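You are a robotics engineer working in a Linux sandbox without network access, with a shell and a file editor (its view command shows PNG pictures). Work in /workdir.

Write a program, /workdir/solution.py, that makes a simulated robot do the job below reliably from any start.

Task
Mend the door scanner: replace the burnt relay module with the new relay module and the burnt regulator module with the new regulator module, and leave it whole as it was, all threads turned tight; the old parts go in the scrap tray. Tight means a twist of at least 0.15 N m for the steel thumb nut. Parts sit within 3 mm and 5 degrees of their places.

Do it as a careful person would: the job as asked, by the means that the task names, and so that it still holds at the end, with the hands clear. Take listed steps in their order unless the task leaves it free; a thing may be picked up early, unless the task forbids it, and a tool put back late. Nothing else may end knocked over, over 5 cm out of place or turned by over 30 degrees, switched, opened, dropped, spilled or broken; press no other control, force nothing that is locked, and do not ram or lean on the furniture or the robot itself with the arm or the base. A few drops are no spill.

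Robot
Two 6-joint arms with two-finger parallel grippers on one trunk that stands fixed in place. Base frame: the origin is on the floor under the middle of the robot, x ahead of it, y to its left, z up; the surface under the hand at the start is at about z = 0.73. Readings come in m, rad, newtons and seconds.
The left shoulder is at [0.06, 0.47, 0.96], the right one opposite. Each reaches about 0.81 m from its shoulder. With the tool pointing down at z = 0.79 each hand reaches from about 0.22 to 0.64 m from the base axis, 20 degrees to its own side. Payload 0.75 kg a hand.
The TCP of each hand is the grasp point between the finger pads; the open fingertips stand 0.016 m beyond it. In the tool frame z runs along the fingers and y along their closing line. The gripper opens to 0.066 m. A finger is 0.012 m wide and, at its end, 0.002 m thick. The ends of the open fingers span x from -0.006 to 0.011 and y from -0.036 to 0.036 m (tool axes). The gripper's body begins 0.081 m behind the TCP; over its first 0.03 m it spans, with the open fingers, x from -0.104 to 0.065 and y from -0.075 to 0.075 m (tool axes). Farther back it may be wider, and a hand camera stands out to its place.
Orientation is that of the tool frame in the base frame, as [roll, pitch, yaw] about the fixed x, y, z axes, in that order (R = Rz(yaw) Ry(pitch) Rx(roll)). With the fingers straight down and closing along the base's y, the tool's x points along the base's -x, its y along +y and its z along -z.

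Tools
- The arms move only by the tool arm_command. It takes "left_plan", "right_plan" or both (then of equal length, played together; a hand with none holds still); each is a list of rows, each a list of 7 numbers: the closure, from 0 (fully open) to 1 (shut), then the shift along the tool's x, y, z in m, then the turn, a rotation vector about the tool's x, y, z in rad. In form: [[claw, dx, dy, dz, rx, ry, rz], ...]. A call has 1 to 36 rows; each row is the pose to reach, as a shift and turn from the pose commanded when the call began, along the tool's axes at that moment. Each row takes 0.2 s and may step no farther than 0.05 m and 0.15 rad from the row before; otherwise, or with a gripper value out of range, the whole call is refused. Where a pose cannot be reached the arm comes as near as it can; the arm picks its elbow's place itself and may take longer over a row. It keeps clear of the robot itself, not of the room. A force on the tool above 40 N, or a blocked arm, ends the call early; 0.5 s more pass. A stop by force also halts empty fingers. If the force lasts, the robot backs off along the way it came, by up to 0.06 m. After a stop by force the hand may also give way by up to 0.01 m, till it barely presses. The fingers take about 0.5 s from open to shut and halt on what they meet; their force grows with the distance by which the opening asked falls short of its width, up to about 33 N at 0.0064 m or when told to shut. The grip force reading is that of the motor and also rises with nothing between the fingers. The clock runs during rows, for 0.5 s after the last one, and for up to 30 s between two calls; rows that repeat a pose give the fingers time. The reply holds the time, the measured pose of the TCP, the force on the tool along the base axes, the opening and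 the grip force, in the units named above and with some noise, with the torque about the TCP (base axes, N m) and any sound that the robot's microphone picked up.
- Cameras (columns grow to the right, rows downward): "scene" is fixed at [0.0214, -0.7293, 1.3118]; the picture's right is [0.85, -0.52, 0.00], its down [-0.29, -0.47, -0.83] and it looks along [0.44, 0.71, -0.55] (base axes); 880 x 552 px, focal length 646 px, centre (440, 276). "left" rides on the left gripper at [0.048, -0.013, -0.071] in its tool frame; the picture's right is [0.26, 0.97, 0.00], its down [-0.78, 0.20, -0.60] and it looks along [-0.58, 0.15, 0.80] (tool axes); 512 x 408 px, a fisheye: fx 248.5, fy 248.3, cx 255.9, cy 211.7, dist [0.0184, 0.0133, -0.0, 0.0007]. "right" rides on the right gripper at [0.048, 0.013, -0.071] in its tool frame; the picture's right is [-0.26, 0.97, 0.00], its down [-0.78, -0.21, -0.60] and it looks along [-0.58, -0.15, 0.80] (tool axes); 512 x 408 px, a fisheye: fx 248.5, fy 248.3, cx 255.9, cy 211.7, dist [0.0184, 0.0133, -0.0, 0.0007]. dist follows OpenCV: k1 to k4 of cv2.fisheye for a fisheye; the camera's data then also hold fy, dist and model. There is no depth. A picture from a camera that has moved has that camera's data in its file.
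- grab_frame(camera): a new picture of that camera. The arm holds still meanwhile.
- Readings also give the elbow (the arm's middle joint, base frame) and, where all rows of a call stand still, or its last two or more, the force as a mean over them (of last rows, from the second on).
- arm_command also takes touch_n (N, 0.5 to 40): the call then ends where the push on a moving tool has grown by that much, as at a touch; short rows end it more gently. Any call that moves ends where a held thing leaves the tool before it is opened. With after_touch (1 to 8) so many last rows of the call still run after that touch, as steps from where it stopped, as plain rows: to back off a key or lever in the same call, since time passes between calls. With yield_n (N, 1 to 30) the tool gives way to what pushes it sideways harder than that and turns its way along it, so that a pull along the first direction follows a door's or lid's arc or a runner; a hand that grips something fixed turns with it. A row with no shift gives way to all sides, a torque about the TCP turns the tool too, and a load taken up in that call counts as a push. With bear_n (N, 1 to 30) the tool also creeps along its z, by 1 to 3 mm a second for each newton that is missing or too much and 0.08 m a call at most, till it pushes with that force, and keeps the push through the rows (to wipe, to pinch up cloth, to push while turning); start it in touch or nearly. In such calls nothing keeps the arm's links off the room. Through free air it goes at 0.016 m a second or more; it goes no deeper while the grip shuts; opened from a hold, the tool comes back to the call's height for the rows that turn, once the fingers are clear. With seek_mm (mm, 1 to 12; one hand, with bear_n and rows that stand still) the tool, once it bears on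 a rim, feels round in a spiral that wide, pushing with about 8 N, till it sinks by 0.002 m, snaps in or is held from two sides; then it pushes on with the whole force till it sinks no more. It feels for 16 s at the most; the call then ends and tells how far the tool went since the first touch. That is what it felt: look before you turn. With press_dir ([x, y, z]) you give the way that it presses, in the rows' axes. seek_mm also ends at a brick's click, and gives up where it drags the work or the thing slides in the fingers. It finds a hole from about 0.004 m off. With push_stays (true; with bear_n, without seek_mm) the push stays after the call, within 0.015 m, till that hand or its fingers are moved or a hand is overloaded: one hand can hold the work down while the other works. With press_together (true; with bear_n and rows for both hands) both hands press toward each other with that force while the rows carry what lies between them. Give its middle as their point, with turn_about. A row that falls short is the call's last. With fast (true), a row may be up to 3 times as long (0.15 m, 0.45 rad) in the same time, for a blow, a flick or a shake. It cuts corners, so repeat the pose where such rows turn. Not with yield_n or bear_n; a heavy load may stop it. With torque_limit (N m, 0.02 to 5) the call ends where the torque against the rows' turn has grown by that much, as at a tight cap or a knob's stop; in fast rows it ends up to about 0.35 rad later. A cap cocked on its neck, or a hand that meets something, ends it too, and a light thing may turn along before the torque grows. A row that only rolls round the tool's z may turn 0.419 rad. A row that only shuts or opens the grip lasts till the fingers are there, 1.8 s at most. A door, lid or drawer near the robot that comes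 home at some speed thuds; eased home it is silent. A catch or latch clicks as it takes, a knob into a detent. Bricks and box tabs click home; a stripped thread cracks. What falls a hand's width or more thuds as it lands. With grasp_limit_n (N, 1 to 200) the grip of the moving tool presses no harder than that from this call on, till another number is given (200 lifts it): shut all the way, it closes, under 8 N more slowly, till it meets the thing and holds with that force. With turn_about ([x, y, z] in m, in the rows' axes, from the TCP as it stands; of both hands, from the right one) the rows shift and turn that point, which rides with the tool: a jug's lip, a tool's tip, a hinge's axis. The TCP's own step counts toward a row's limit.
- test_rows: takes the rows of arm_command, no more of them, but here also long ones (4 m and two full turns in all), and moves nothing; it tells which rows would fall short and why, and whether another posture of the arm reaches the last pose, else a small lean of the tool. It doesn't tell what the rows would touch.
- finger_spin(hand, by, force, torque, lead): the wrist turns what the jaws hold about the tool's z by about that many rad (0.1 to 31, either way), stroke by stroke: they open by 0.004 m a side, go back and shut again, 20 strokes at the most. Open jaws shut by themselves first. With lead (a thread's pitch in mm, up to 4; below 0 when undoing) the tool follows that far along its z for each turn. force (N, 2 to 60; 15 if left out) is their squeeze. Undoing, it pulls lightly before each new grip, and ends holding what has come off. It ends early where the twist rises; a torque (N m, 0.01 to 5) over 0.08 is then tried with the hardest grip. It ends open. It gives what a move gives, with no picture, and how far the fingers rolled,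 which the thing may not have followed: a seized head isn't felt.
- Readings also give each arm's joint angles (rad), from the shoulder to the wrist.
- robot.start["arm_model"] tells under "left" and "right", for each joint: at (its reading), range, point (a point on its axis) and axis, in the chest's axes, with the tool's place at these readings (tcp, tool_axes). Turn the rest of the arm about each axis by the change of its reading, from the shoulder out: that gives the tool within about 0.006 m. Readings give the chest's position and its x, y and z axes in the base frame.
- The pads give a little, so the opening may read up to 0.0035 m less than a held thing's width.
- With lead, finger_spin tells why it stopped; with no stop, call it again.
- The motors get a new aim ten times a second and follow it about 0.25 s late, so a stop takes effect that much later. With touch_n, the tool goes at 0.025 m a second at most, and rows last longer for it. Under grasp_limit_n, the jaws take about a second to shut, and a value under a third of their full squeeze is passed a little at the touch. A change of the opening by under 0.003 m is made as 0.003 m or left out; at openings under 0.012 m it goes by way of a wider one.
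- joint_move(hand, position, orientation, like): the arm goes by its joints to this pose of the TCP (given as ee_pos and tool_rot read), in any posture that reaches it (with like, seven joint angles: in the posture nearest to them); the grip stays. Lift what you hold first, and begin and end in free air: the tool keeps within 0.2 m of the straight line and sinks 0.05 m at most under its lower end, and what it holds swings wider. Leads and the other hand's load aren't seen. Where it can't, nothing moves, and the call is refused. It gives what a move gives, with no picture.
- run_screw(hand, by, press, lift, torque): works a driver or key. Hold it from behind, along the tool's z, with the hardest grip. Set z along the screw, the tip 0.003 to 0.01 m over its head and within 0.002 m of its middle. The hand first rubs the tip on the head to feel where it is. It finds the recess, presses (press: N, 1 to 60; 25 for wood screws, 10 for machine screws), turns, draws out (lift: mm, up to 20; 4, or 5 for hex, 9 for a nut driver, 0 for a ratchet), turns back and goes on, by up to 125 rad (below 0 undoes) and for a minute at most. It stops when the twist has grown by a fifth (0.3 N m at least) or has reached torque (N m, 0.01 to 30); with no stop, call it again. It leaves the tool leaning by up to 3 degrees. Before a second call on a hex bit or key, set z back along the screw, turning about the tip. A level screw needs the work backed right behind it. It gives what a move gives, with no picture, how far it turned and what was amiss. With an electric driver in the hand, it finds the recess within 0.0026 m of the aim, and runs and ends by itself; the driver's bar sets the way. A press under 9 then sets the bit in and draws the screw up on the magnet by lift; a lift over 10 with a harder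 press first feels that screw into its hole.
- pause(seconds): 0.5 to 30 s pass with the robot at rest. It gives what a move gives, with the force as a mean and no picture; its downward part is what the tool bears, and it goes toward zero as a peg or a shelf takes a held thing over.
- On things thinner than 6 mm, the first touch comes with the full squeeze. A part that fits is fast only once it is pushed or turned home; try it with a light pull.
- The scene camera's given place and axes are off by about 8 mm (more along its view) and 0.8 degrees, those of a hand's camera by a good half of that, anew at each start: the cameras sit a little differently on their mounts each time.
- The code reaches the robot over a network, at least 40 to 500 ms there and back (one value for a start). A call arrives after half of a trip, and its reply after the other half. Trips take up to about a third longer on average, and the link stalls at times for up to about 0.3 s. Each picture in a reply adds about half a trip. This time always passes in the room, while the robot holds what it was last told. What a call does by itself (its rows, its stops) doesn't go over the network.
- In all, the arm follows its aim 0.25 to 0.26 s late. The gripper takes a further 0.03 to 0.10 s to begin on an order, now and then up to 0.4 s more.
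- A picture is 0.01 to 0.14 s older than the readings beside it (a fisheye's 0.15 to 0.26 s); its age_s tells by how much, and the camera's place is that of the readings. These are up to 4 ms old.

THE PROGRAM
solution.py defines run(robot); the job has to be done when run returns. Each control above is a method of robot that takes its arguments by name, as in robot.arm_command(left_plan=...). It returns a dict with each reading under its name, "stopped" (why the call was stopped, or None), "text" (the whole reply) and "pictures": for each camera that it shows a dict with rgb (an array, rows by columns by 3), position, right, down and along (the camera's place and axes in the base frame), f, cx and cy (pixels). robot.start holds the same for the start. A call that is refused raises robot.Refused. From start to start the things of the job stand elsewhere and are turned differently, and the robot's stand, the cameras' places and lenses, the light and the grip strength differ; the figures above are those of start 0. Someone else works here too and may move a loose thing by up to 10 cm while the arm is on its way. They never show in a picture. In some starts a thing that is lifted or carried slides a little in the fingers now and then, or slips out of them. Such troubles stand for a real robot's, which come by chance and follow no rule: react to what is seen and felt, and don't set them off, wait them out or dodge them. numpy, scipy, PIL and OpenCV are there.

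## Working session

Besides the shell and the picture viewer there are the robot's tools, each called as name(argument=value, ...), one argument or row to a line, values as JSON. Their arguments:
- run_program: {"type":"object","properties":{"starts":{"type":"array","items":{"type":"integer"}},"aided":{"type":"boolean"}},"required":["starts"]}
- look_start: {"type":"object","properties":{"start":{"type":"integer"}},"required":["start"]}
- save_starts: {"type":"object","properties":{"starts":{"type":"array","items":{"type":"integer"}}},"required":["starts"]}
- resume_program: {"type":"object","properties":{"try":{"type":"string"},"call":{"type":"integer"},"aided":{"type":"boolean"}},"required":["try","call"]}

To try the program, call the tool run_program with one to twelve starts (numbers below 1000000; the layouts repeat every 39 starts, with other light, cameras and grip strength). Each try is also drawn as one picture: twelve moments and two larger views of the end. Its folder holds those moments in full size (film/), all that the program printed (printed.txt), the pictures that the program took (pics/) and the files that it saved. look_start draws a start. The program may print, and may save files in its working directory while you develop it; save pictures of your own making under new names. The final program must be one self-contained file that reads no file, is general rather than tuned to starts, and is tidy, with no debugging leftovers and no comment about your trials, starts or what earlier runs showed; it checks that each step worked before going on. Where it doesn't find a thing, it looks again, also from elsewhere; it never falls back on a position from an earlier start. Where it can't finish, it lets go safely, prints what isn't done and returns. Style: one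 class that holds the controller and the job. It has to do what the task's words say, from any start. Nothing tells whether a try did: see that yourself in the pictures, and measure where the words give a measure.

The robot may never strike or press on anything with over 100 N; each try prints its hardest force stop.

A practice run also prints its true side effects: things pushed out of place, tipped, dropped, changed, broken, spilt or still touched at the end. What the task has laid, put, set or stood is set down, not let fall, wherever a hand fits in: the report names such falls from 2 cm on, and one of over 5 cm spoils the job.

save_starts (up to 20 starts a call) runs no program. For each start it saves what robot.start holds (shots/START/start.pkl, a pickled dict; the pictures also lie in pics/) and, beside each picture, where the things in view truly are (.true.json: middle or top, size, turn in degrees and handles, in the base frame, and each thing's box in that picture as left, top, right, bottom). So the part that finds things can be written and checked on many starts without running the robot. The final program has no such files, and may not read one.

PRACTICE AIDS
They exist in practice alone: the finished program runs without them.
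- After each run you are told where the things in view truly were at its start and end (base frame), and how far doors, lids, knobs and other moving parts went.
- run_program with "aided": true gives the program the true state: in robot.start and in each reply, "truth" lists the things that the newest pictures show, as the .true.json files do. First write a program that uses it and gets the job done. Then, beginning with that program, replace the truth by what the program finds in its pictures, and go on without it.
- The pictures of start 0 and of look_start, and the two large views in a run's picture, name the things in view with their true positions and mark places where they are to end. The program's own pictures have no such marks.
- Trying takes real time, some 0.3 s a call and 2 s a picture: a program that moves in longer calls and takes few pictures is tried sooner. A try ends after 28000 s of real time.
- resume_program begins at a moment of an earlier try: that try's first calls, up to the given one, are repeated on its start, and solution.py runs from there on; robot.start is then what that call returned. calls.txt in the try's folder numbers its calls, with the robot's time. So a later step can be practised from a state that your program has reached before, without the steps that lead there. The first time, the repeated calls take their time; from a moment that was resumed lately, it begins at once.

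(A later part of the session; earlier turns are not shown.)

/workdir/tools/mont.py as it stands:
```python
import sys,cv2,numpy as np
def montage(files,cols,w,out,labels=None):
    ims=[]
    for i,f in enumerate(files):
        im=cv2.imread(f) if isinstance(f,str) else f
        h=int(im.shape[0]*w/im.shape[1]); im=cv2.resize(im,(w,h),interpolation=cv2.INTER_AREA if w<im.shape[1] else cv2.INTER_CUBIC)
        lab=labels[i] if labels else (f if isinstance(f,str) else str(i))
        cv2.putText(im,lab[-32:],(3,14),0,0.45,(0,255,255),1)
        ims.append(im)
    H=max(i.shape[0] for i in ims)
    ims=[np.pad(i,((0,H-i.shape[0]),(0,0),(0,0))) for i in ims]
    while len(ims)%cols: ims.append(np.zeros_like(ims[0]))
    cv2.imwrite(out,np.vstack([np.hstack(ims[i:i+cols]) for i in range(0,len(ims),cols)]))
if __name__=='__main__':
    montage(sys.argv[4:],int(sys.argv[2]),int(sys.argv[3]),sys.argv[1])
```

View /workdir/view/m1.png

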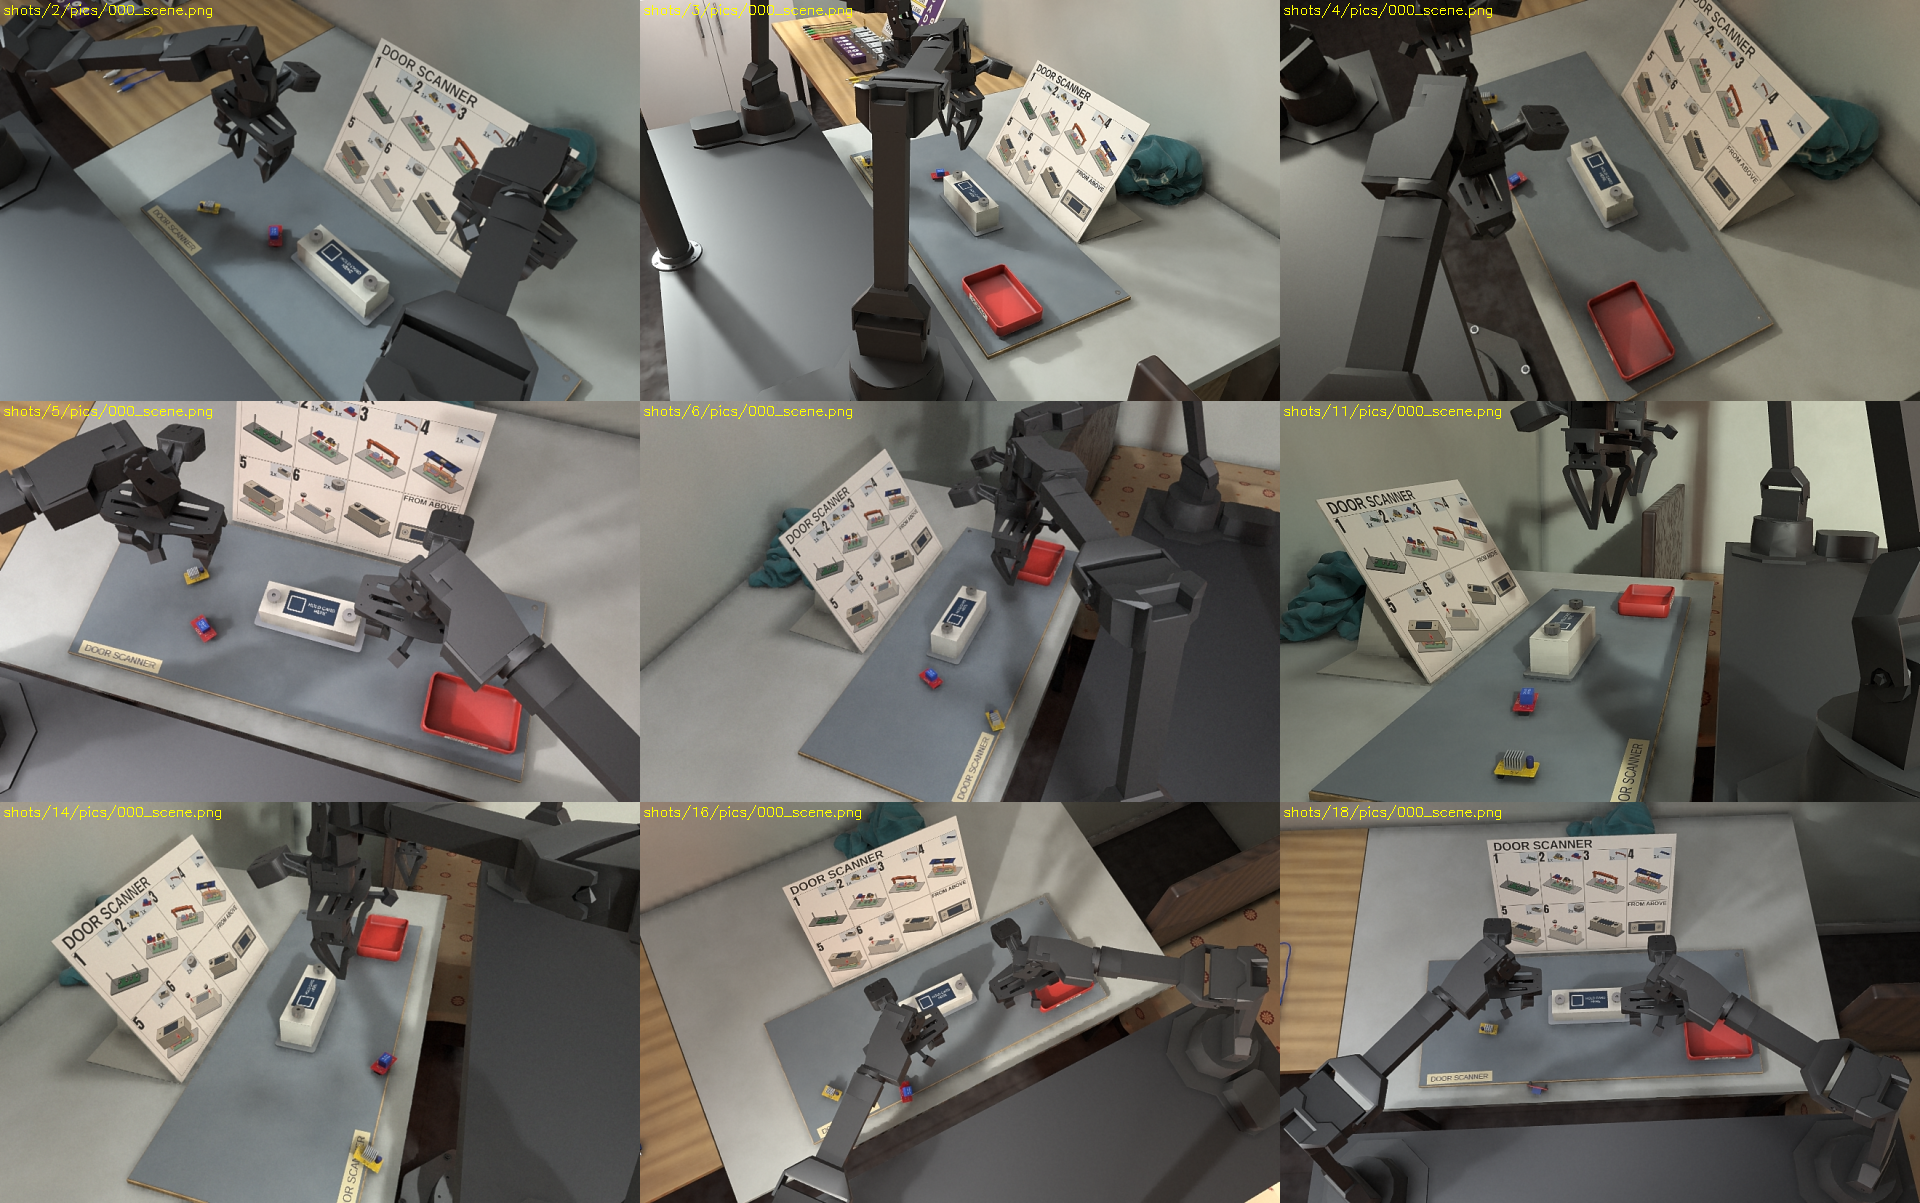

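View /workdir/view/l1.png

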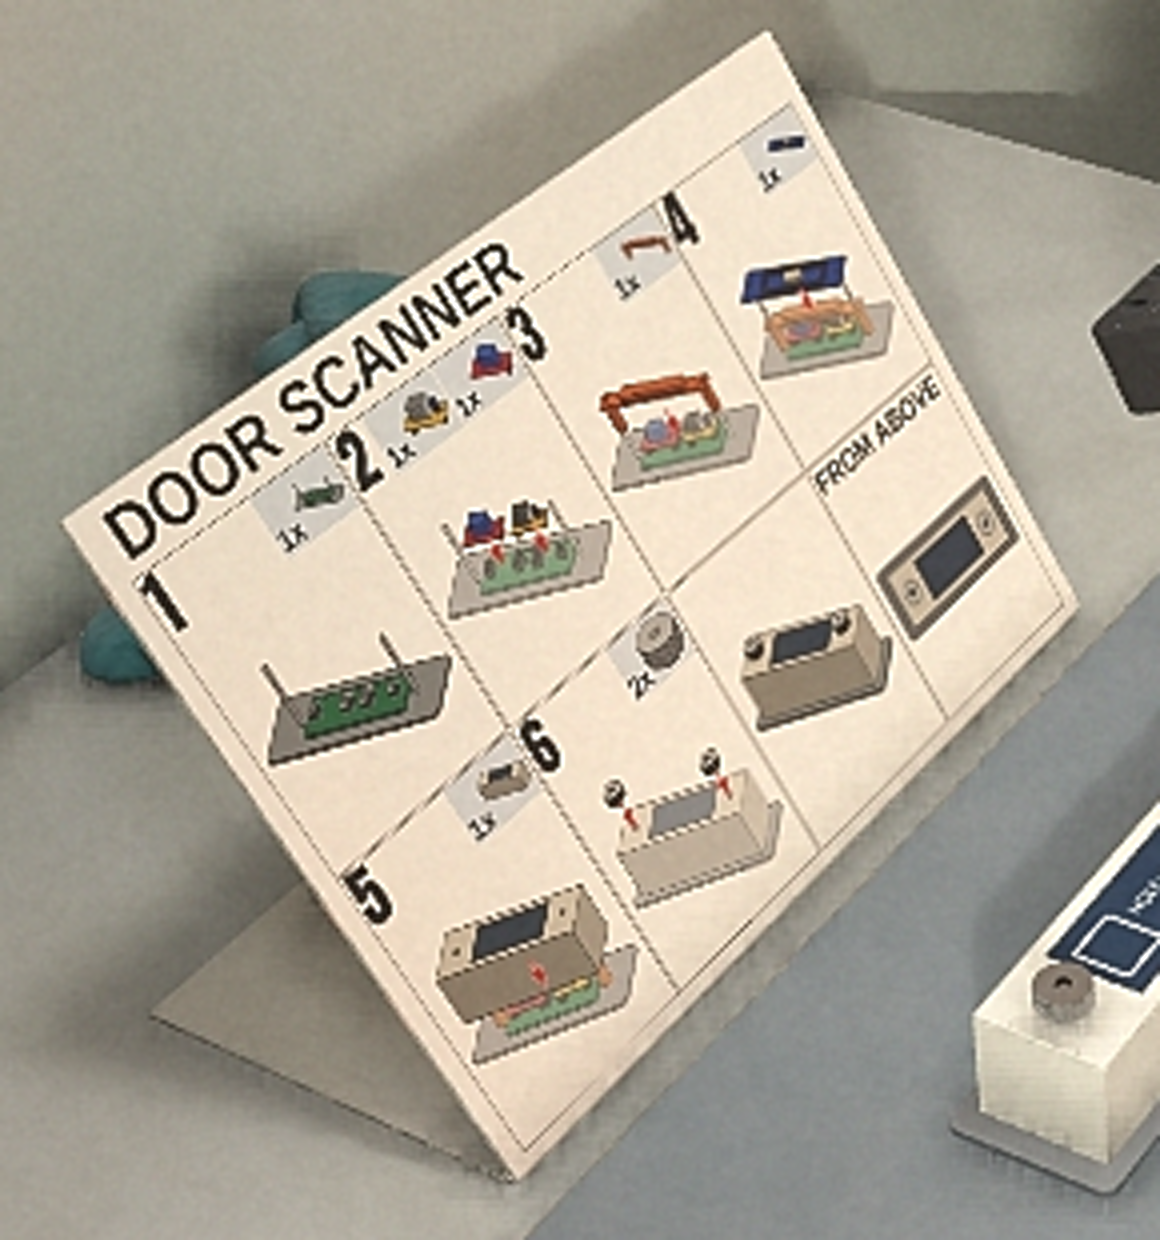

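```bash
cd /workdir && cat > solution.py <<'E'
import numpy as np, os, sys, time, json
from scipy.spatial.transform import Rotation as Rot
def run(robot):
    print(os.getcwd(), sys.version, os.listdir('.'), os.path.exists('/workdir/tools'))
    print([a for a in dir(robot) if not a.startswith('_')])
    s=robot.start
    print(json.dumps(s['truth'])[:3000])
    t=time.time()
    r=robot.arm_command(left_plan=[[0,0,0,0.02*i,0,0,0] for i in range(1,6)])
    print(time.time()-t, r['text'], list(r.keys()), list(r['pictures']))
    t=time.time()
    r=robot.grab_frame(camera='left')
    print(time.time()-t, r['text'], list(r.keys()), list(r['pictures']))
    t=time.time()
    r=robot.pause(seconds=0.5)
    print(time.time()-t, r['text'], list(r['pictures']))
    r=robot.test_rows(left_plan=[[0,0,0,0.1,0,0,0],[0,-0.5,0,0.1,0,0,0]])
    print(r['text'], list(r.keys()))
    t=time.time()
    r=robot.joint_move(hand='left',position=[0.42,0.0,0.89],orientation=[3.1416,0,3.1416])
    print(time.time()-t, r['text'], list(r['pictures']))
    r=robot.grab_frame(camera='left')
    print(json.dumps(r['truth'])[:3000])
    r=robot.grab_frame(camera='scene')
    r=robot.arm_command(left_plan=[[1,0,0,0,0,0,0]])
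    print(r['text'])
    r=robot.grab_frame(camera='left')
    r=robot.arm_command(left_plan=[[1,0,0,0.02*i,0,0,0] for i in range(1,6)],touch_n=4)
    print(r['text'])
    r=robot.arm_command(left_plan=[[1,0,0,0,0,0,0]]*2)
    print(r['text'])
    r=robot.grab_frame(camera='left')
    r=robot.arm_command(left_plan=[[1,0,0,-0.02*i,0,0,0] for i in range(1,6)])
    print(r['text'])
E
```

```text
(no output)
```

run_program(
  starts=[0],
  aided=true,
)

```text
start 0: the program ran to its end; ended at 10 s after 13 calls; force stops 0; side effects: none; picture: runs/004_start0/film.png
truly, at the start (base frame, m): scanner cover middle [0.418, -0.065, 0.774], turned -90.0 degrees; new relay module middle [0.446, 0.095, 0.753], turned -51.0 degrees; new regulator module middle [0.328, 0.154, 0.753], turned -42.0 degrees; steel thumb nut middle [0.419, 0.001, 0.808], turned -90.0 degrees; steel thumb nut middle [0.419, -0.131, 0.808], turned -90.0 degrees; door scrap top [0.329, -0.365, 0.745], turned -90.0 degrees; scrap tray middle [0.329, -0.365, 0.755], turned -90.0 degrees; scanner back plate middle [0.418, -0.065, 0.776], turned -90.0 degrees; grey project board middle [0.406, -0.065, 0.735], turned -90.0 degrees; leaflet middle [0.681, -0.052, 0.863], turned -92.0 degrees
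truly, at the end (base frame, m): scanner cover middle [0.418, -0.065, 0.774], turned -90.0 degrees; new relay module middle [0.446, 0.095, 0.753], turned -51.0 degrees; new regulator module middle [0.328, 0.154, 0.753], turned -42.0 degrees; steel thumb nut middle [0.419, 0.001, 0.808], turned -90.0 degrees; steel thumb nut middle [0.419, -0.131, 0.808], turned -90.0 degrees; door scrap top [0.329, -0.365, 0.745], turned -90.0 degrees; scanner back plate middle [0.418, -0.065, 0.776], turned -90.0 degrees; grey project board middle [0.406, -0.065, 0.735], turned -90.0 degrees; leaflet middle [0.681, -0.052, 0.863], turned -92.0 degrees; scrap tray middle [0.329, -0.365, 0.755], turned -90.0 degrees
force: 22.6
left_joint angles: [0.918, 1.171, 0.0, 0.274, 0.0, 1.742, 0.92]
left_elbow: [0.2419, 0.2321, 1.022]
right_ee_pos: [0.3915, -0.3175, 1.0351]
right_tool_rot: [-3.136, -0.012, -3.14]
right_wrist_force: [0.5, 0.4, -0.5]
right_wrist_torque: [-0.07, 0.03, 0.02]
right_width: 0.066
right_grip_force: 0.1
right_joint angles: [0.431, 0.03, 0.0, 1.618, 0.0, 1.508, 0.429]
right_elbow: [0.1221, -0.4409, 1.2579]
left joints allow a turn about the tool's z of: [3.84, -2.094]
chest position: [-0.0001, 0.0001, 0.96]
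chest axes: [[1.0, 0.0, 0.0], [0.0, 1.0, 0.0], [0.0, 0.0, 1.0]]
stopped in row 1 (left hand): the force on the tool changed by as much as was asked; the commanded pose now lies on the row's line, as far along as the tool got
time_s: 8.9
left_ee_pos: [0.4168, 0.0031, 0.8582]
left_tool_rot: [3.102, -0.03, -3.138]
left_wrist_force: [-2.4, 3.6, 0.6]
left_mean force: [-2.66, 3.43, 0.71]
left_wrist_torque: [-0.12, -0.08, 0.0]
left_width: 0.0
left_grip_force: 23.2
left_joint angles: [0.918, 1.183, 0.0, 0.257, 0.0, 1.752, 0.92]
left_elbow: [0.2419, 0.2311, 1.018]
right_ee_pos: [0.3915, -0.3175, 1.0351]
right_tool_rot: [-3.136, -0.012, -3.14]
right_wrist_force: [1.0, -0.4, 0.6]
right_mean force: [-0.01, -0.05, -0.12]
right_wrist_torque: [-0.11, 0.05, 0.0]
right_width: 0.066
right_grip_force: 0.0
right_joint angles: [0.431, 0.03, 0.0, 1.618, 0.0, 1.508, 0.428]
right_elbow: [0.1221, -0.4409, 1.2579]
left joints allow a turn about the tool's z of: [3.84, -2.094]
chest position: [-0.0001, 0.0001, 0.96]
chest axes: [[1.0, 0.0, 0.0], [0.0, 1.0, 0.0], [0.0, 0.0, 1.0]]
time_s: 10.0
left_ee_pos: [0.4156, 0.0042, 0.8664]
left_tool_rot: [3.1, -0.031, -3.138]
left_wrist_force: [-1.4, 2.3, 0.4]
left_wrist_torque: [-0.16, -0.08, 0.01]
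left_width: 0.0
left_grip_force: 22.8
left_joint angles: [0.918, 1.175, 0.0, 0.246, 0.0, 1.775, 0.92]
left_elbow: [0.242, 0.2318, 1.0212]
left hand out of reach, approached as far as the arm can: row 1 (row 1: joint 2 at its end (1 is at the shoulder); short by 0.01 m and 0.0 rad)
right_ee_pos: [0.3915, -0.3175, 1.0351]
right_tool_rot: [-3.136, -0.012, -3.14]
right_wrist_force: [-0.7, -0.3, -0.5]
right_wrist_torque: [-0.08, 0.04, 0.06]
right_width: 0.066
right_grip_force: 0.1
right_joint angles: [0.431, 0.03, 0.0, 1.618, 0.0, 1.506, 0.428]
right_elbow: [0.1221, -0.4409, 1.2579]
left joints allow a turn about the tool's z of: [3.84, -2.094]
chest position: [-0.0001, 0.0001, 0.96]
chest axes: [[1.0, 0.0, 0.0], [0.0, 1.0, 0.0], [0.0, 0.0, 1.0]]
```

```bash
cd /workdir; ls -R runs/004_start0 | head -60; cat runs/004_start0/calls.txt | cut -c1-200; grep -v -E "^(right_|chest)" runs/004_start0/printed.txt | cut -c1-1200 | head -120
```

```text
runs/004_start0:
calls.txt
film
film.png
pics
printed.txt
solution.py

runs/004_start0/film:
00_0s.png
01_0s.png
02_5s.png
03_5s.png
04_5s.png
05_5s.png
06_5s.png
07_5s.png
08_5s.png
09_5s.png
10_10s.png
11_10s.png

runs/004_start0/pics:
000_left.json
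000_left.png
000_right.json
000_right.png
000_scene.json
000_scene.png
002_left.json
002_left.png
006_left.json
006_left.png
008_scene.json
008_scene.png
010_left.json
010_left.png
013_left.json
013_left.png
1 1.6 s arm_command
2 1.6 s grab_frame
3 2.8 s pause
4 2.8 s test_rows
5 4.9 s joint_move
6 5.0 s grab_frame
7 5.1 s grab_frame
8 6.4 s arm_command
9 6.4 s grab_frame
10 7.9 s arm_command
11 8.9 s arm_command
12 8.9 s grab_frame
13 10.0 s arm_command
/workdir/runs/004_start0 3.13.15 (main, Aug  5 2026, 12:25:43) [GCC 15.3.0] ['.link', 'solution.py', 'printed.txt', 'pics'] True
['Refused', 'start']
[{"name": "scanner cover", "centre": [0.418, -0.065, 0.774], "size": [0.17, 0.058, 0.054], "yaw": -90.0, "tilt": 0, "foot_top_z": [0.747, 0.801]}, {"name": "new relay module", "centre": [0.446, 0.095, 0.753], "size": [0.048, 0.026, 0.024], "yaw": -51.0, "tilt": 0, "foot_top_z": [0.741, 0.765]}, {"name": "new regulator module", "centre": [0.328, 0.154, 0.753], "size": [0.042, 0.024, 0.024], "yaw": -42.0, "tilt": 0, "foot_top_z": [0.741, 0.765]}, {"name": "steel thumb nut", "centre": [0.419, 0.001, 0.808], "size": [0.023, 0.022, 0.014], "yaw": -90.0, "tilt": 0, "foot_top_z": [0.801, 0.815]}, {"name": "steel thumb nut", "centre": [0.419, -0.131, 0.808], "size": [0.023, 0.022, 0.014], "yaw": -90.0, "tilt": 0, "foot_top_z": [0.801, 0.815]}, {"name": "door scrap", "top": [0.329, -0.365, 0.745], "size": [0.144, 0.094], "yaw": -90.0}, {"name": "scrap tray", "centre": [0.329, -0.365, 0.755], "size": [0.15, 0.1, 0.028], "yaw": -90.0, "tilt": 0, "foot_top_z": [0.741, 0.769]}, {"name": "scanner back plate", "centre": [0.418, -0.065, 0.776], "size": [0.196, 0.076, 0.071], "yaw": -90.0, "tilt": 0, "foot_top_z": [0.741, 0.812]}, {"name": "grey project board", "centre": [0.406, -0.065, 0.735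], "si
0.6777992248535156 time_s: 1.6
left_ee_pos: [0.2807, 0.0723, 0.9696]
left_tool_rot: [3.127, -0.007, -3.141]
left_wrist_force: [1.8, -2.8, 2.5]
left_wrist_torque: [0.11, 0.08, 0.04]
left_width: 0.066
left_grip_force: 0.0
left_joint angles: [1.065, 0.363, 0.0, 1.375, 0.0, 1.419, 1.063]
left_elbow: [0.1391, 0.3279, 1.2191]
left joints allow a turn about the tool's z of: [4.014, -1.92]
0.6328282356262207 taken ['stopped', 'text', 'taken', 'truth', 'pictures'] ['left']
0.36513543128967285 time_s: 2.8
left_ee_pos: [0.2806, 0.0724, 0.9691]
left_tool_rot: [3.127, -0.007, -3.141]
left_wrist_force: [1.2, -2.9, 1.5]
left_mean force: [1.55, -3.11, 1.96]
left_wrist_torque: [0.13, 0.13, 0.0]
left_width: 0.066
left_grip_force: 0.1
left_joint angles: [1.065, 0.363, 0.0, 1.377, 0.0, 1.417, 1.063]
left_elbow: [0.1391, 0.3279, 1.2191]
left hand would fall short: row 2 (row 2: the arm is stretched; short by 0.28 m and 0.0 rad; no clear posture reaches the last pose from here) ['stopped', 'text', 'left hand would fall short', 'truth', 'pictures']
0.8437860012054443 time_s: 4.9
left_ee_pos: [0.4175, 0.0016, 0.8801]
left_tool_rot: [3.124, -0.012, -3.138]
left_wrist_force: [-2.1, 2.1, 0.1]
left_wrist_torque: [-0.11, -0.12, 0.04]
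left_width: 0.066
left_grip_force: 0.0
left_joint angles: [0.918, 1.148, 0.0, 0.251, 0.0, 1.765, 0.922]
left_elbow: [0.2411, 0.2328, 1.0289]
[{"name": "scanner cover", "centre": [0.418, -0.065, 0.774], "size": [0.17, 0.058, 0.054], "yaw": -90.0, "tilt": 0, "foot_top_z": [0.747, 0.801]}, {"name": "new relay module", "centre": [0.446, 0.095, 0.753], "size": [0.048, 0.026, 0.024], "yaw": -51.0, "tilt": 0, "foot_top_z": [0.741, 0.765]}, {"name": "new regulator module", "centre": [0.328, 0.154, 0.753], "size": [0.042, 0.024, 0.024], "yaw": -42.0, "tilt": 0, "foot_top_z": [0.741, 0.765]}, {"name": "steel thumb nut", "centre": [0.419, 0.001, 0.808], "size": [0.023, 0.022, 0.014], "yaw": -90.0, "tilt": 0, "foot_top_z": [0.801, 0.815]}, {"name": "steel thumb nut", "centre": [0.419, -0.131, 0.808], "size": [0.023, 0.022, 0.014], "yaw": -90.0, "tilt": 0, "foot_top_z": [0.801, 0.815]}, {"name": "door scrap", "top": [0.329, -0.365, 0.745], "size": [0.144, 0.094], "yaw": -90.0}, {"name": "scanner back plate", "centre": [0.418, -0.065, 0.776], "size": [0.196, 0.076, 0.071], "yaw": -90.0, "tilt": 0, "foot_top_z": [0.741, 0.812]}, {"name": "grey project board", "centre": [0.406, -0.065, 0.735], "size": [0.8, 0.325, 0.011], "yaw": -90.0, "tilt": 0, "foot_top_z": [0.73, 0.741]}, {"name": "leaflet", "centre": [0.681, -0.052, 0.863], "size"
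time_s: 6.4
left_ee_pos: [0.4179, 0.0011, 0.8804]
left_tool_rot: [3.126, -0.012, -3.138]
left_wrist_force: [-1.2, 1.9, 1.4]
left_mean force: [-1.93, 2.17, 0.67]
left_wrist_torque: [-0.07, -0.14, 0.04]
left_width: 0.0
left_grip_force: 22.6
left_joint angles: [0.918, 1.161, 0.0, 0.223, 0.0, 1.777, 0.92]
left_elbow: [0.2412, 0.2319, 1.025]
left joints allow a turn about the tool's z of: [3.84, -2.094]
time_s: 7.9
left_ee_pos: [0.4172, 0.0029, 0.8597]
left_tool_rot: [3.105, -0.028, -3.138]
left_wrist_force: [-3.3, 4.1, 0.9]
left_wrist_torque: [-0.13, -0.07, -0.05]
left_width: 0.0
left_grip_force: 22.6
left_joint angles: [0.918, 1.171, 0.0, 0.274, 0.0, 1.742, 0.92]
left_elbow: [0.2419, 0.2321, 1.022]
left joints allow a turn about the tool's z of: [3.84, -2.094]
stopped in row 1 (left hand): the force on the tool changed by as much as was asked; the commanded pose now lies on the row's line, as far along as the tool got
time_s: 8.9
left_ee_pos: [0.4168, 0.0031, 0.8582]
left_tool_rot: [3.102, -0.03, -3.138]
left_wrist_force: [-2.4, 3.6, 0.6]
left_mean force: [-2.66, 3.43, 0.71]
left_wrist_torque: [-0.12, -0.08, 0.0]
left_width: 0.0
left_grip_force: 23.2
left_joint angles: [0.918, 1.183, 0.0, 0.257, 0.0, 1.752, 0.92]
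left_elbow: [0.2419, 0.2311, 1.018]
left joints allow a turn about the tool's z of: [3.84, -2.094]
time_s: 10.0
left_ee_pos: [0.4156, 0.0042, 0.8664]
left_tool_rot: [3.1, -0.031, -3.138]
left_wrist_force: [-1.4, 2.3, 0.4]
left_wrist_torque: [-0.16, -0.08, 0.01]
left_width: 0.0
left_grip_force: 22.8
left_joint angles: [0.918, 1.175, 0.0, 0.246, 0.0, 1.775, 0.92]
left_elbow: [0.242, 0.2318, 1.0212]
left hand out of reach, approached as far as the arm can: row 1 (row 1: joint 2 at its end (1 is at the shoulder); short by 0.01 m and 0.0 rad)
left joints allow a turn about the tool's z of: [3.84, -2.094]
```

View /workdir/runs/004_start0/film.png

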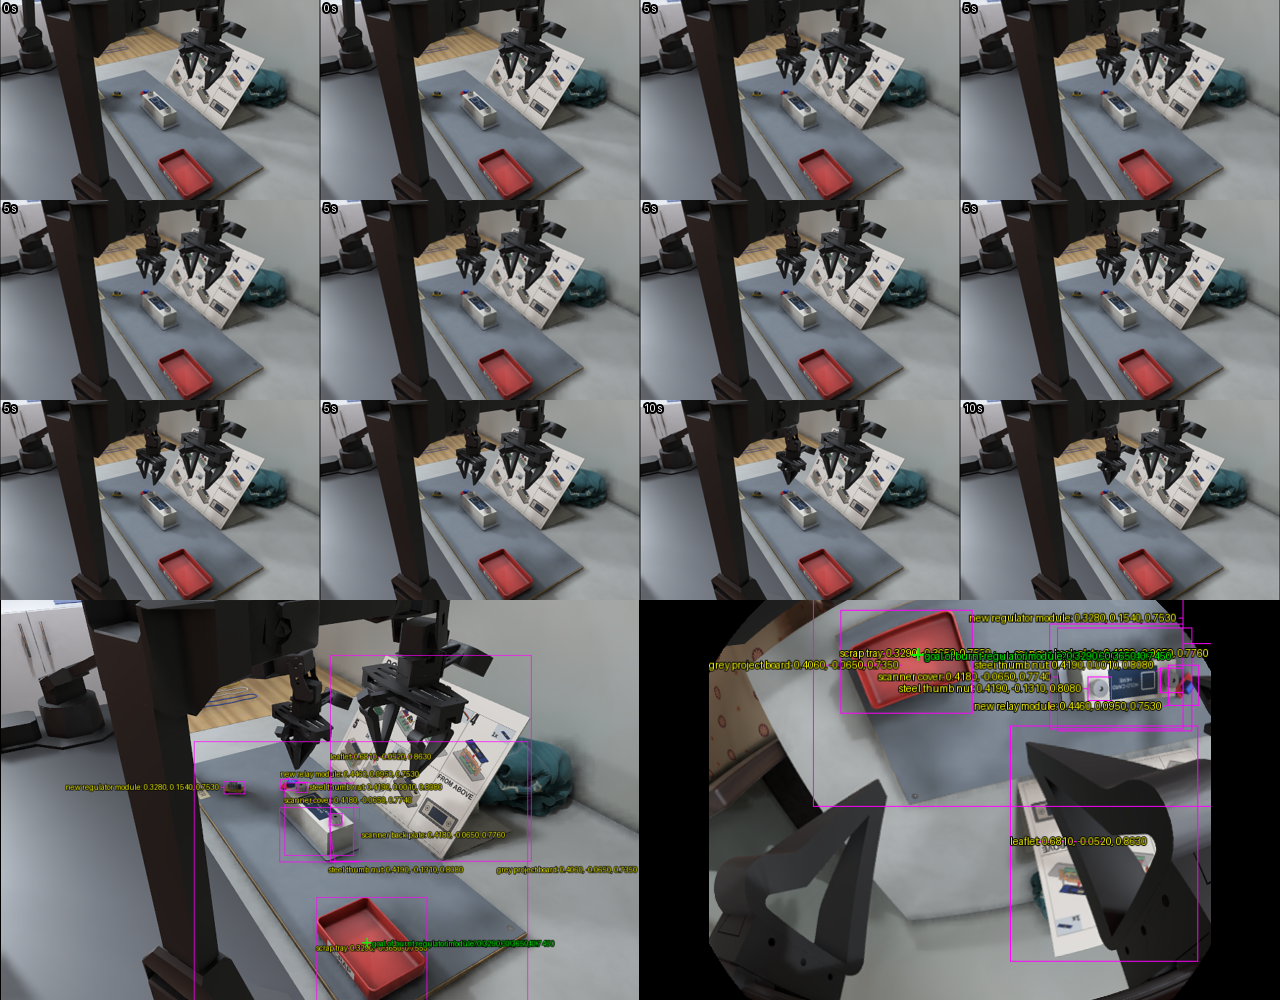

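```bash
cd /workdir && python3 tools/mont.py view/m1.png 2 900 runs/004_start0/pics/{002,006,010,013}_left.png; cat runs/004_start0/pics/010_left.json
```

```text
{"position": [0.3714, -0.0121, 0.9513], "right": [-0.2593, 0.9657, 0.0176], "down": [0.781, 0.199, 0.592], "along": [0.5682, 0.1672, -0.8057], "f": 248.5, "cx": 255.9, "cy": 211.7, "fy": 248.3, "dist": [0.0184, 0.0133, -0.0, 0.0007], "model": "fisheye", "age_s": 0.176}
```

View /workdir/view/m1.png

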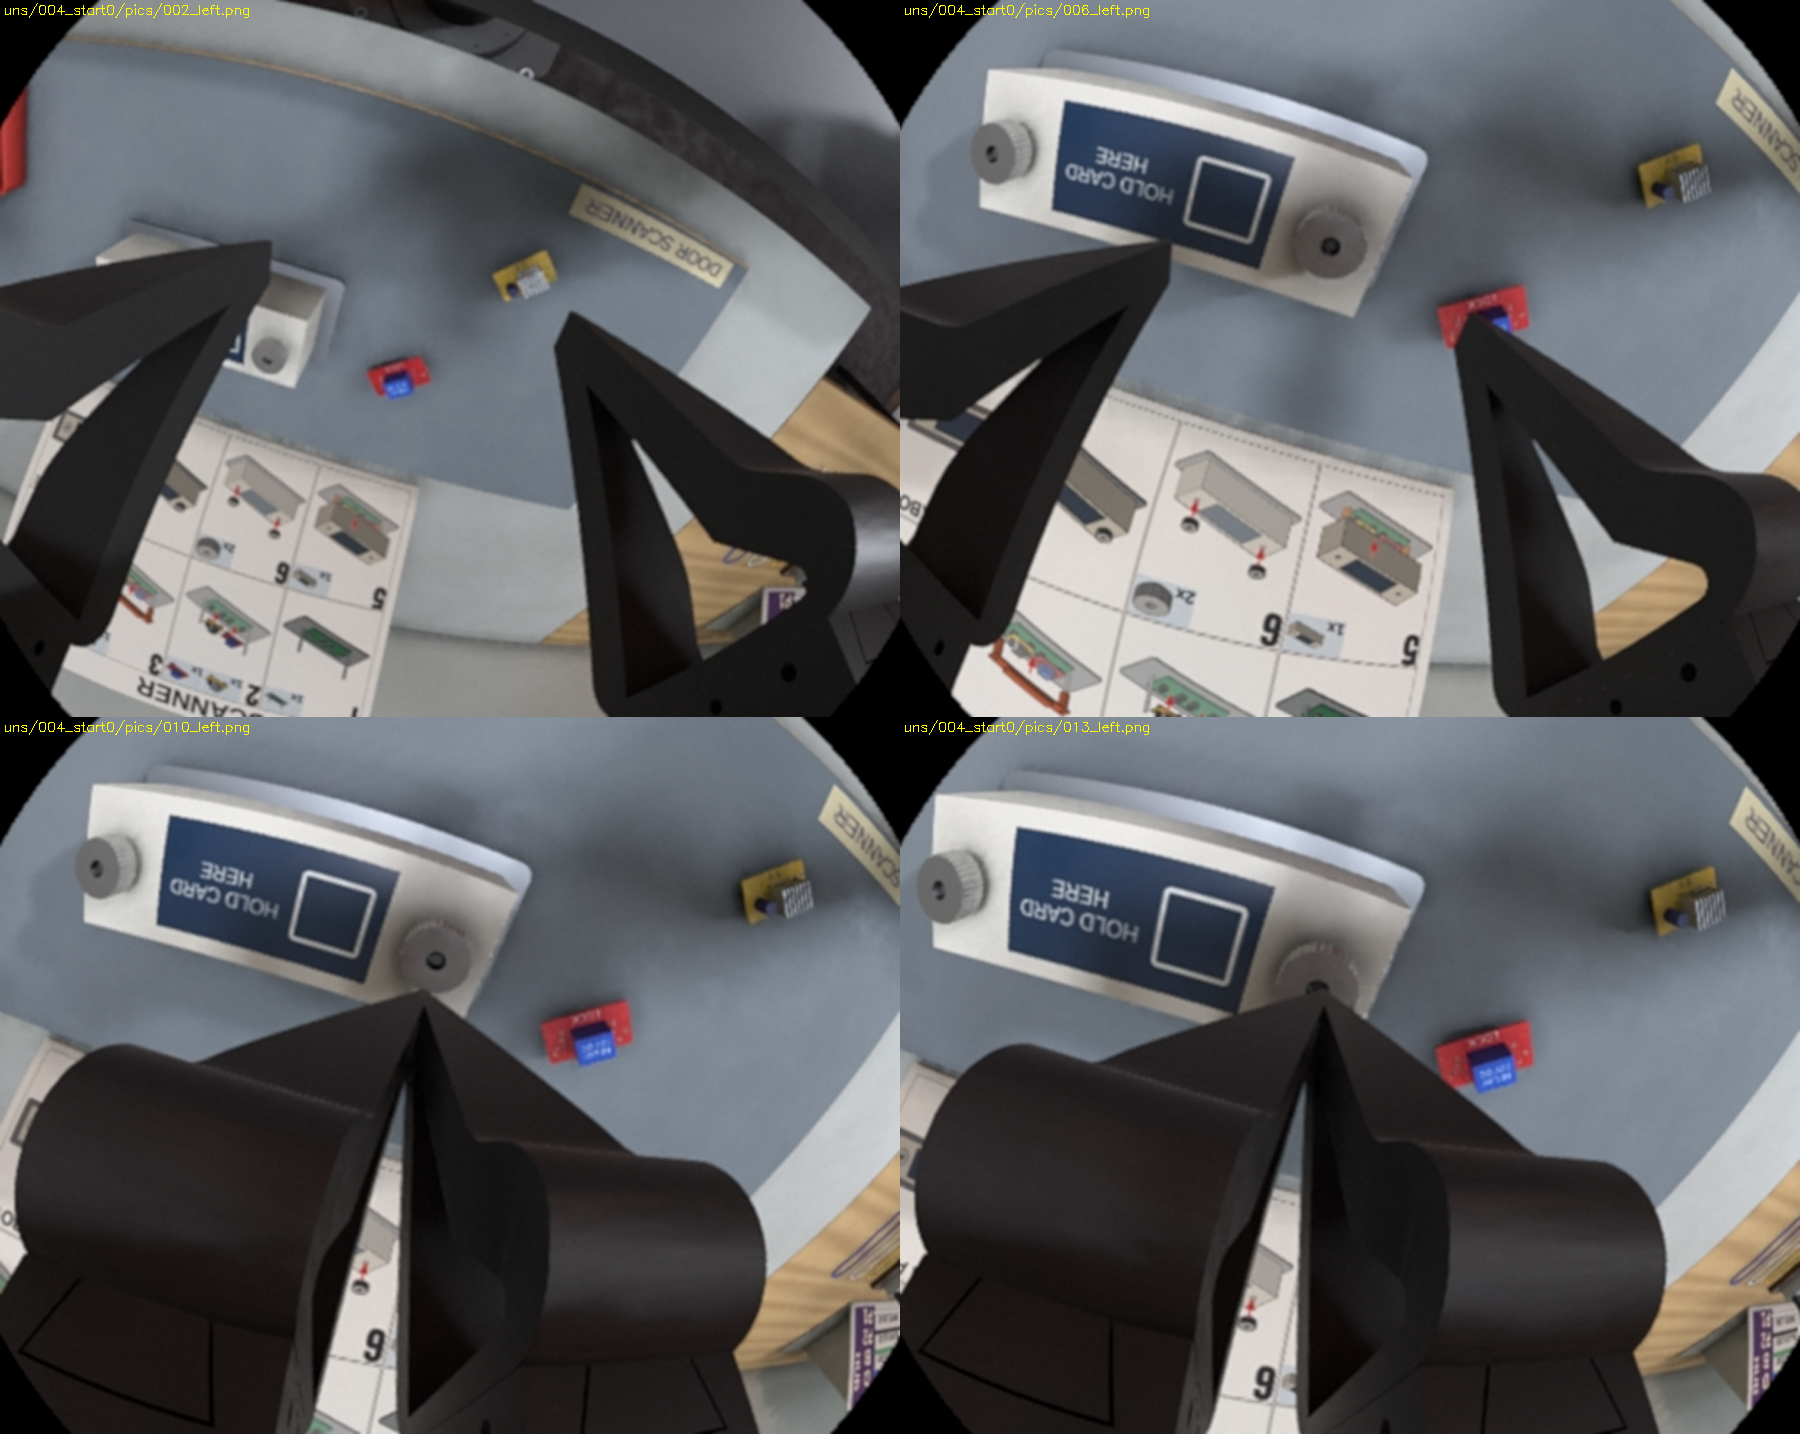

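```bash
cd /workdir && cat > tools/dev.py <<'E'
import numpy as np, pickle, time
from scipy.spatial.transform import Rotation as Rot
np.set_printoptions(precision=4,suppress=True,linewidth=160)
def rpy(a): return Rot.from_euler('xyz',a).as_matrix()
def rv(v): return Rot.from_rotvec(v).as_matrix()
def lg(R): return Rot.from_matrix(R).as_rotvec()
DOWN=np.diag([-1.,1,-1])
def Rz(a): return rv([0,0,a])
class Rec:
    """Wraps the robot and logs each call."""
    def __init__(s,robot):
        s._r=robot; s.start=robot.start; s.Refused=robot.Refused; s.log=[('start',{},s._strip(robot.start))]; s.n=0
    def _strip(s,r):
        d=dict(r); d['pictures']={c:dict(p) for c,p in r.get('pictures',{}).items()}; return d
    def __getattr__(s,name):
        f=getattr(s._r,name)
        def g(**k):
            r=f(**k); s.n+=1; s.log.append((name,k,s._strip(r))); return r
        return g
    def save(s): pickle.dump(s.log,open('log.pkl','wb'))
class Arm:
    def __init__(s,robot,hand):
        s.r=robot; s.h=hand; s.take(robot.start); s.cp=s.p.copy(); s.cR=s.R.copy(); s.g=0 if s.w>0.064 else 1
    def take(s,r):
        s.last=r; h=s.h
        s.p=np.array(r[h+'_ee_pos']); s.R=rpy(r[h+'_tool_rot']); s.w=r[h+'_width']; s.F=np.array(r[h+'_wrist_force']); s.q=np.array(r[h+'_joint angles']); s.T=np.array(r[h+'_wrist_torque'])
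        return r
    def row(s,p,R,g): return [float(g),*map(float,s.cR.T@(p-s.cp)),*map(float,lg(s.cR.T@R))]
    def path(s,poses,g=None,**k):
        if g is not None: s.g=g
        r=s.r.arm_command(**{s.h+'_plan':[s.row(p,R,s.g) for p,R in poses]},**k); s.take(r)
        s.cp,s.cR=np.array(poses[-1][0],float),poses[-1][1]
        if r['stopped']: print('STOP',r['stopped']); s.cp,s.cR=s.p.copy(),s.R.copy()
        return r
    def go(s,p,R=None,g=None,step=0.03,rstep=0.14,hold=0,**k):
        R=s.cR if R is None else R; p=np.array(p,float); w=lg(s.cR.T@R)
        n=int(max(1,np.ceil(np.linalg.norm(p-s.cp)/step),np.ceil(np.linalg.norm(w)/rstep)))
        return s.path([(s.cp+(p-s.cp)*t,s.cR@rv(w*t)) for t in list(np.arange(1,n+1)/n)+[1]*hold],g,**k)
    def pic(s): return s.r.grab_frame(camera=s.h)
    def show(s,tag=''):
        print(tag,'p',s.p,'err mm',np.round((s.p-s.cp)*1e3,1),'deg',np.round(np.degrees(lg(s.R@s.cR.T)),2),'F',s.F,'T',s.T,'w',s.w)
E
cat > solution.py <<'E'
import sys; sys.path.insert(0,'/workdir/tools')
from dev import *
def run(robot):
    robot=Rec(robot)
    try: job(robot)
    finally: robot.save()
def job(robot):
    L=Arm(robot,'left'); A=Arm(robot,'right')
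    L.go([0.33,0.25,1.0],DOWN)
    c=np.array([0.418,-0.115,0.87])
    R0=DOWN
    A.go(c+[0,0,0.06],R0,hold=1); A.show('hi'); A.pic()
    A.go(c,R0,hold=1); A.show('at'); A.pic()
    for ax in range(3):
        d=np.eye(3)[ax]
        for k in [1,2,3,4,5,6,7,8,7,6,5,4,3,2,1,0]:
            A.go(c+d*k*0.001,R0); A.show(f'ax{ax} {k}')
            if k in(8,0): A.pic()
    rng=np.random.default_rng(0)
    for i in range(16):
        yaw=[0,0.5,1.0,1.57,1.0,0.5,0,-0.5,-1,-1.57,-1,-0.5,0,0.3,0.8,0.3][i]
        R=rv([rng.uniform(-.1,.3),rng.uniform(-.2,.1),0])@Rz(yaw)@DOWN
        A.go(c+rng.uniform([-.04,-.06,-0.02],[.04,.06,.05]),R,hold=2); A.show(f'r{i}'); A.pic()
E
```

```text
(no output)
```

run_program(
  starts=[2],
)

```text
start 2: the program ran to its end; ended at 76 s after 91 calls; force stops 0; side effects: none; picture: runs/005_start2/film.png
truly, at the start (base frame, m): scanner cover middle [0.418, -0.115, 0.774], turned -90.0 degrees; new relay module middle [0.392, 0.037, 0.753], turned 49.0 degrees; new regulator module middle [0.341, 0.181, 0.753], turned 126.0 degrees; steel thumb nut middle [0.418, -0.049, 0.808], turned -90.0 degrees; steel thumb nut middle [0.418, -0.181, 0.808], turned -90.0 degrees; door scrap top [0.329, -0.415, 0.745], turned -90.0 degrees; scanner back plate middle [0.418, -0.115, 0.776], turned -90.0 degrees; scrap tray middle [0.329, -0.415, 0.755], turned -90.0 degrees; grey project board middle [0.406, -0.115, 0.735], turned -90.0 degrees; leaflet middle [0.682, -0.102, 0.863], turned -91.0 degrees
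truly, at the end (base frame, m): scanner cover middle [0.418, -0.115, 0.774], turned -90.0 degrees; new relay module middle [0.392, 0.037, 0.753], turned 49.0 degrees; new regulator module middle [0.341, 0.181, 0.753], turned 126.0 degrees; steel thumb nut middle [0.418, -0.049, 0.808], turned -90.0 degrees; steel thumb nut middle [0.418, -0.181, 0.808], turned -90.0 degrees; door scrap top [0.329, -0.415, 0.745], turned -90.0 degrees; scanner back plate middle [0.418, -0.115, 0.776], turned -90.0 degrees; grey project board middle [0.406, -0.115, 0.735], turned -90.0 degrees; leaflet middle [0.682, -0.102, 0.863], turned -91.0 degrees; scrap tray middle [0.329, -0.415, 0.755], turned -90.0 degrees
-1. ] T [-0.1   0.11 -0.02] w 0.0659
ax2 2 p [ 0.4184 -0.1158  0.866 ] err mm [ 0.4 -0.8 -6. ] deg [-0.89  0.12 -0.09] F [4.6 5.2 0.5] T [-0.08  0.13 -0.03] w 0.0659
ax2 1 p [ 0.4186 -0.1156  0.866 ] err mm [ 0.6 -0.6 -5. ] deg [-0.84  0.   -0.09] F [ 4.2  4.7 -0.6] T [-0.09  0.11 -0.02] w 0.0659
ax2 0 p [ 0.4188 -0.1157  0.8661] err mm [ 0.8 -0.7 -3.9] deg [-0.72  0.   -0.09] F [3.  3.5 0.7] T [-0.09  0.09 -0.02] w 0.0659
r0 p [ 0.3803 -0.1733  0.9012] err mm [-1.  -0.3 -5.7] deg [-1.08  0.21  0.2 ] F [4.5 5.  0. ] T [-0.14  0.07  0.03] w 0.0659
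r1 p [ 0.4357 -0.1111  0.9137] err mm [-0.7 -1.3 -1.8] deg [-0.54 -0.3  -0.11] F [-5.5 -3.9 -1.1] T [ 0.05 -0.19 -0.03] w 0.0659
r2 p [ 0.4458 -0.173   0.892 ] err mm [-0.8 -2.  -9.1] deg [-0.79  0.57 -0.29] F [ 5.9  4.3 -0.9] T [-0.02  0.14 -0.04] w 0.0659
r3 p [ 0.4233 -0.1409  0.8799] err mm [ 2.  -1.9  0.3] deg [-0.24 -0.36 -0.12] F [-5.7 -4.1 -0.4] T [ 0.15 -0.1   0.01] w 0.0659
r4 p [ 0.4319 -0.0985  0.8943] err mm [ 0.3 -1.2  1.2] deg [-0.41 -0.2   0.13] F [-5.3 -5.6 -0.1] T [ 0.17 -0.04  0.05] w 0.0659
r5 p [ 0.4574 -0.0939  0.896 ] err mm [ 0.9 -1.2  0.5] deg [-0.29 -0.31  0.29] F [-7.8 -7.5 -0.8] T [ 0.08 -0.14  0.02] w 0.0659
r6 p [ 0.3911 -0.0889  0.8759] err mm [  2.3  -0.5 -10.9] deg [-1.03  0.75  0.02] F [ 6.1  6.1 -1.5] T [-0.06  0.15 -0.02] w 0.0659
r7 p [ 0.4487 -0.0628  0.8759] err mm [-0.5  0.1  0.9] deg [-0.34 -0.2   0.29] F [-7.5 -6.8 -0.4] T [ 0.14 -0.06 -0.01] w 0.0659
r8 p [ 0.4281 -0.1356  0.8673] err mm [  2.6  -1.1 -10.1] deg [-1.32  0.44  0.3 ] F [ 5.6  5.8 -1.3] T [-0.19  0.08  0.05] w 0.0659
r9 p [ 0.4278 -0.1664  0.9009] err mm [-0.1 -1.5 -7.4] deg [-0.82  0.28  0.54] F [ 4.9  4.9 -0.9] T [-0.12  0.11  0.09] w 0.0659
r10 p [ 0.4454 -0.1702  0.8736] err mm [-2.7 -2.2  0.1] deg [-0.21 -0.05 -0.11] F [-4.5 -4.1  0.1] T [-0.08  0.16  0.01] w 0.0659
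r11 p [ 0.4439 -0.1489  0.855 ] err mm [ 2.2 -1.6  1.4] deg [ 0.01 -0.26 -0.49] F [-6.1 -5.1  0.1] T [ 0.17 -0.09  0.01] w 0.0659
r12 p [ 0.3856 -0.1055  0.8621] err mm [ 0.3 -0.1 -8.8] deg [-1.28  0.31 -0.02] F [ 3.7  5.9 -2.4] T [-0.14  0.05 -0.02] w 0.0659
r13 p [ 0.453  -0.1341  0.8609] err mm [-0.4 -2.9  3.5] deg [-0.5  -0.01 -0.22] F [-4.7 -3.4  0.1] T [-0.01 -0.01 -0.04] w 0.0659
r14 p [ 0.4144 -0.0633  0.8853] err mm [ 1.2 -2.9  0.3] deg [-0.42 -0.25  0.09] F [-5.7 -5.9 -1. ] T [ 0.09 -0.17  0.  ] w 0.0659
r15 p [ 0.458  -0.0627  0.8823] err mm [ 0.4 -1.6  0.1] deg [-0.31 -0.4   0.08] F [-7.5 -6.7 -1.2] T [ 0.09 -0.12 -0.02] w 0.0659
```

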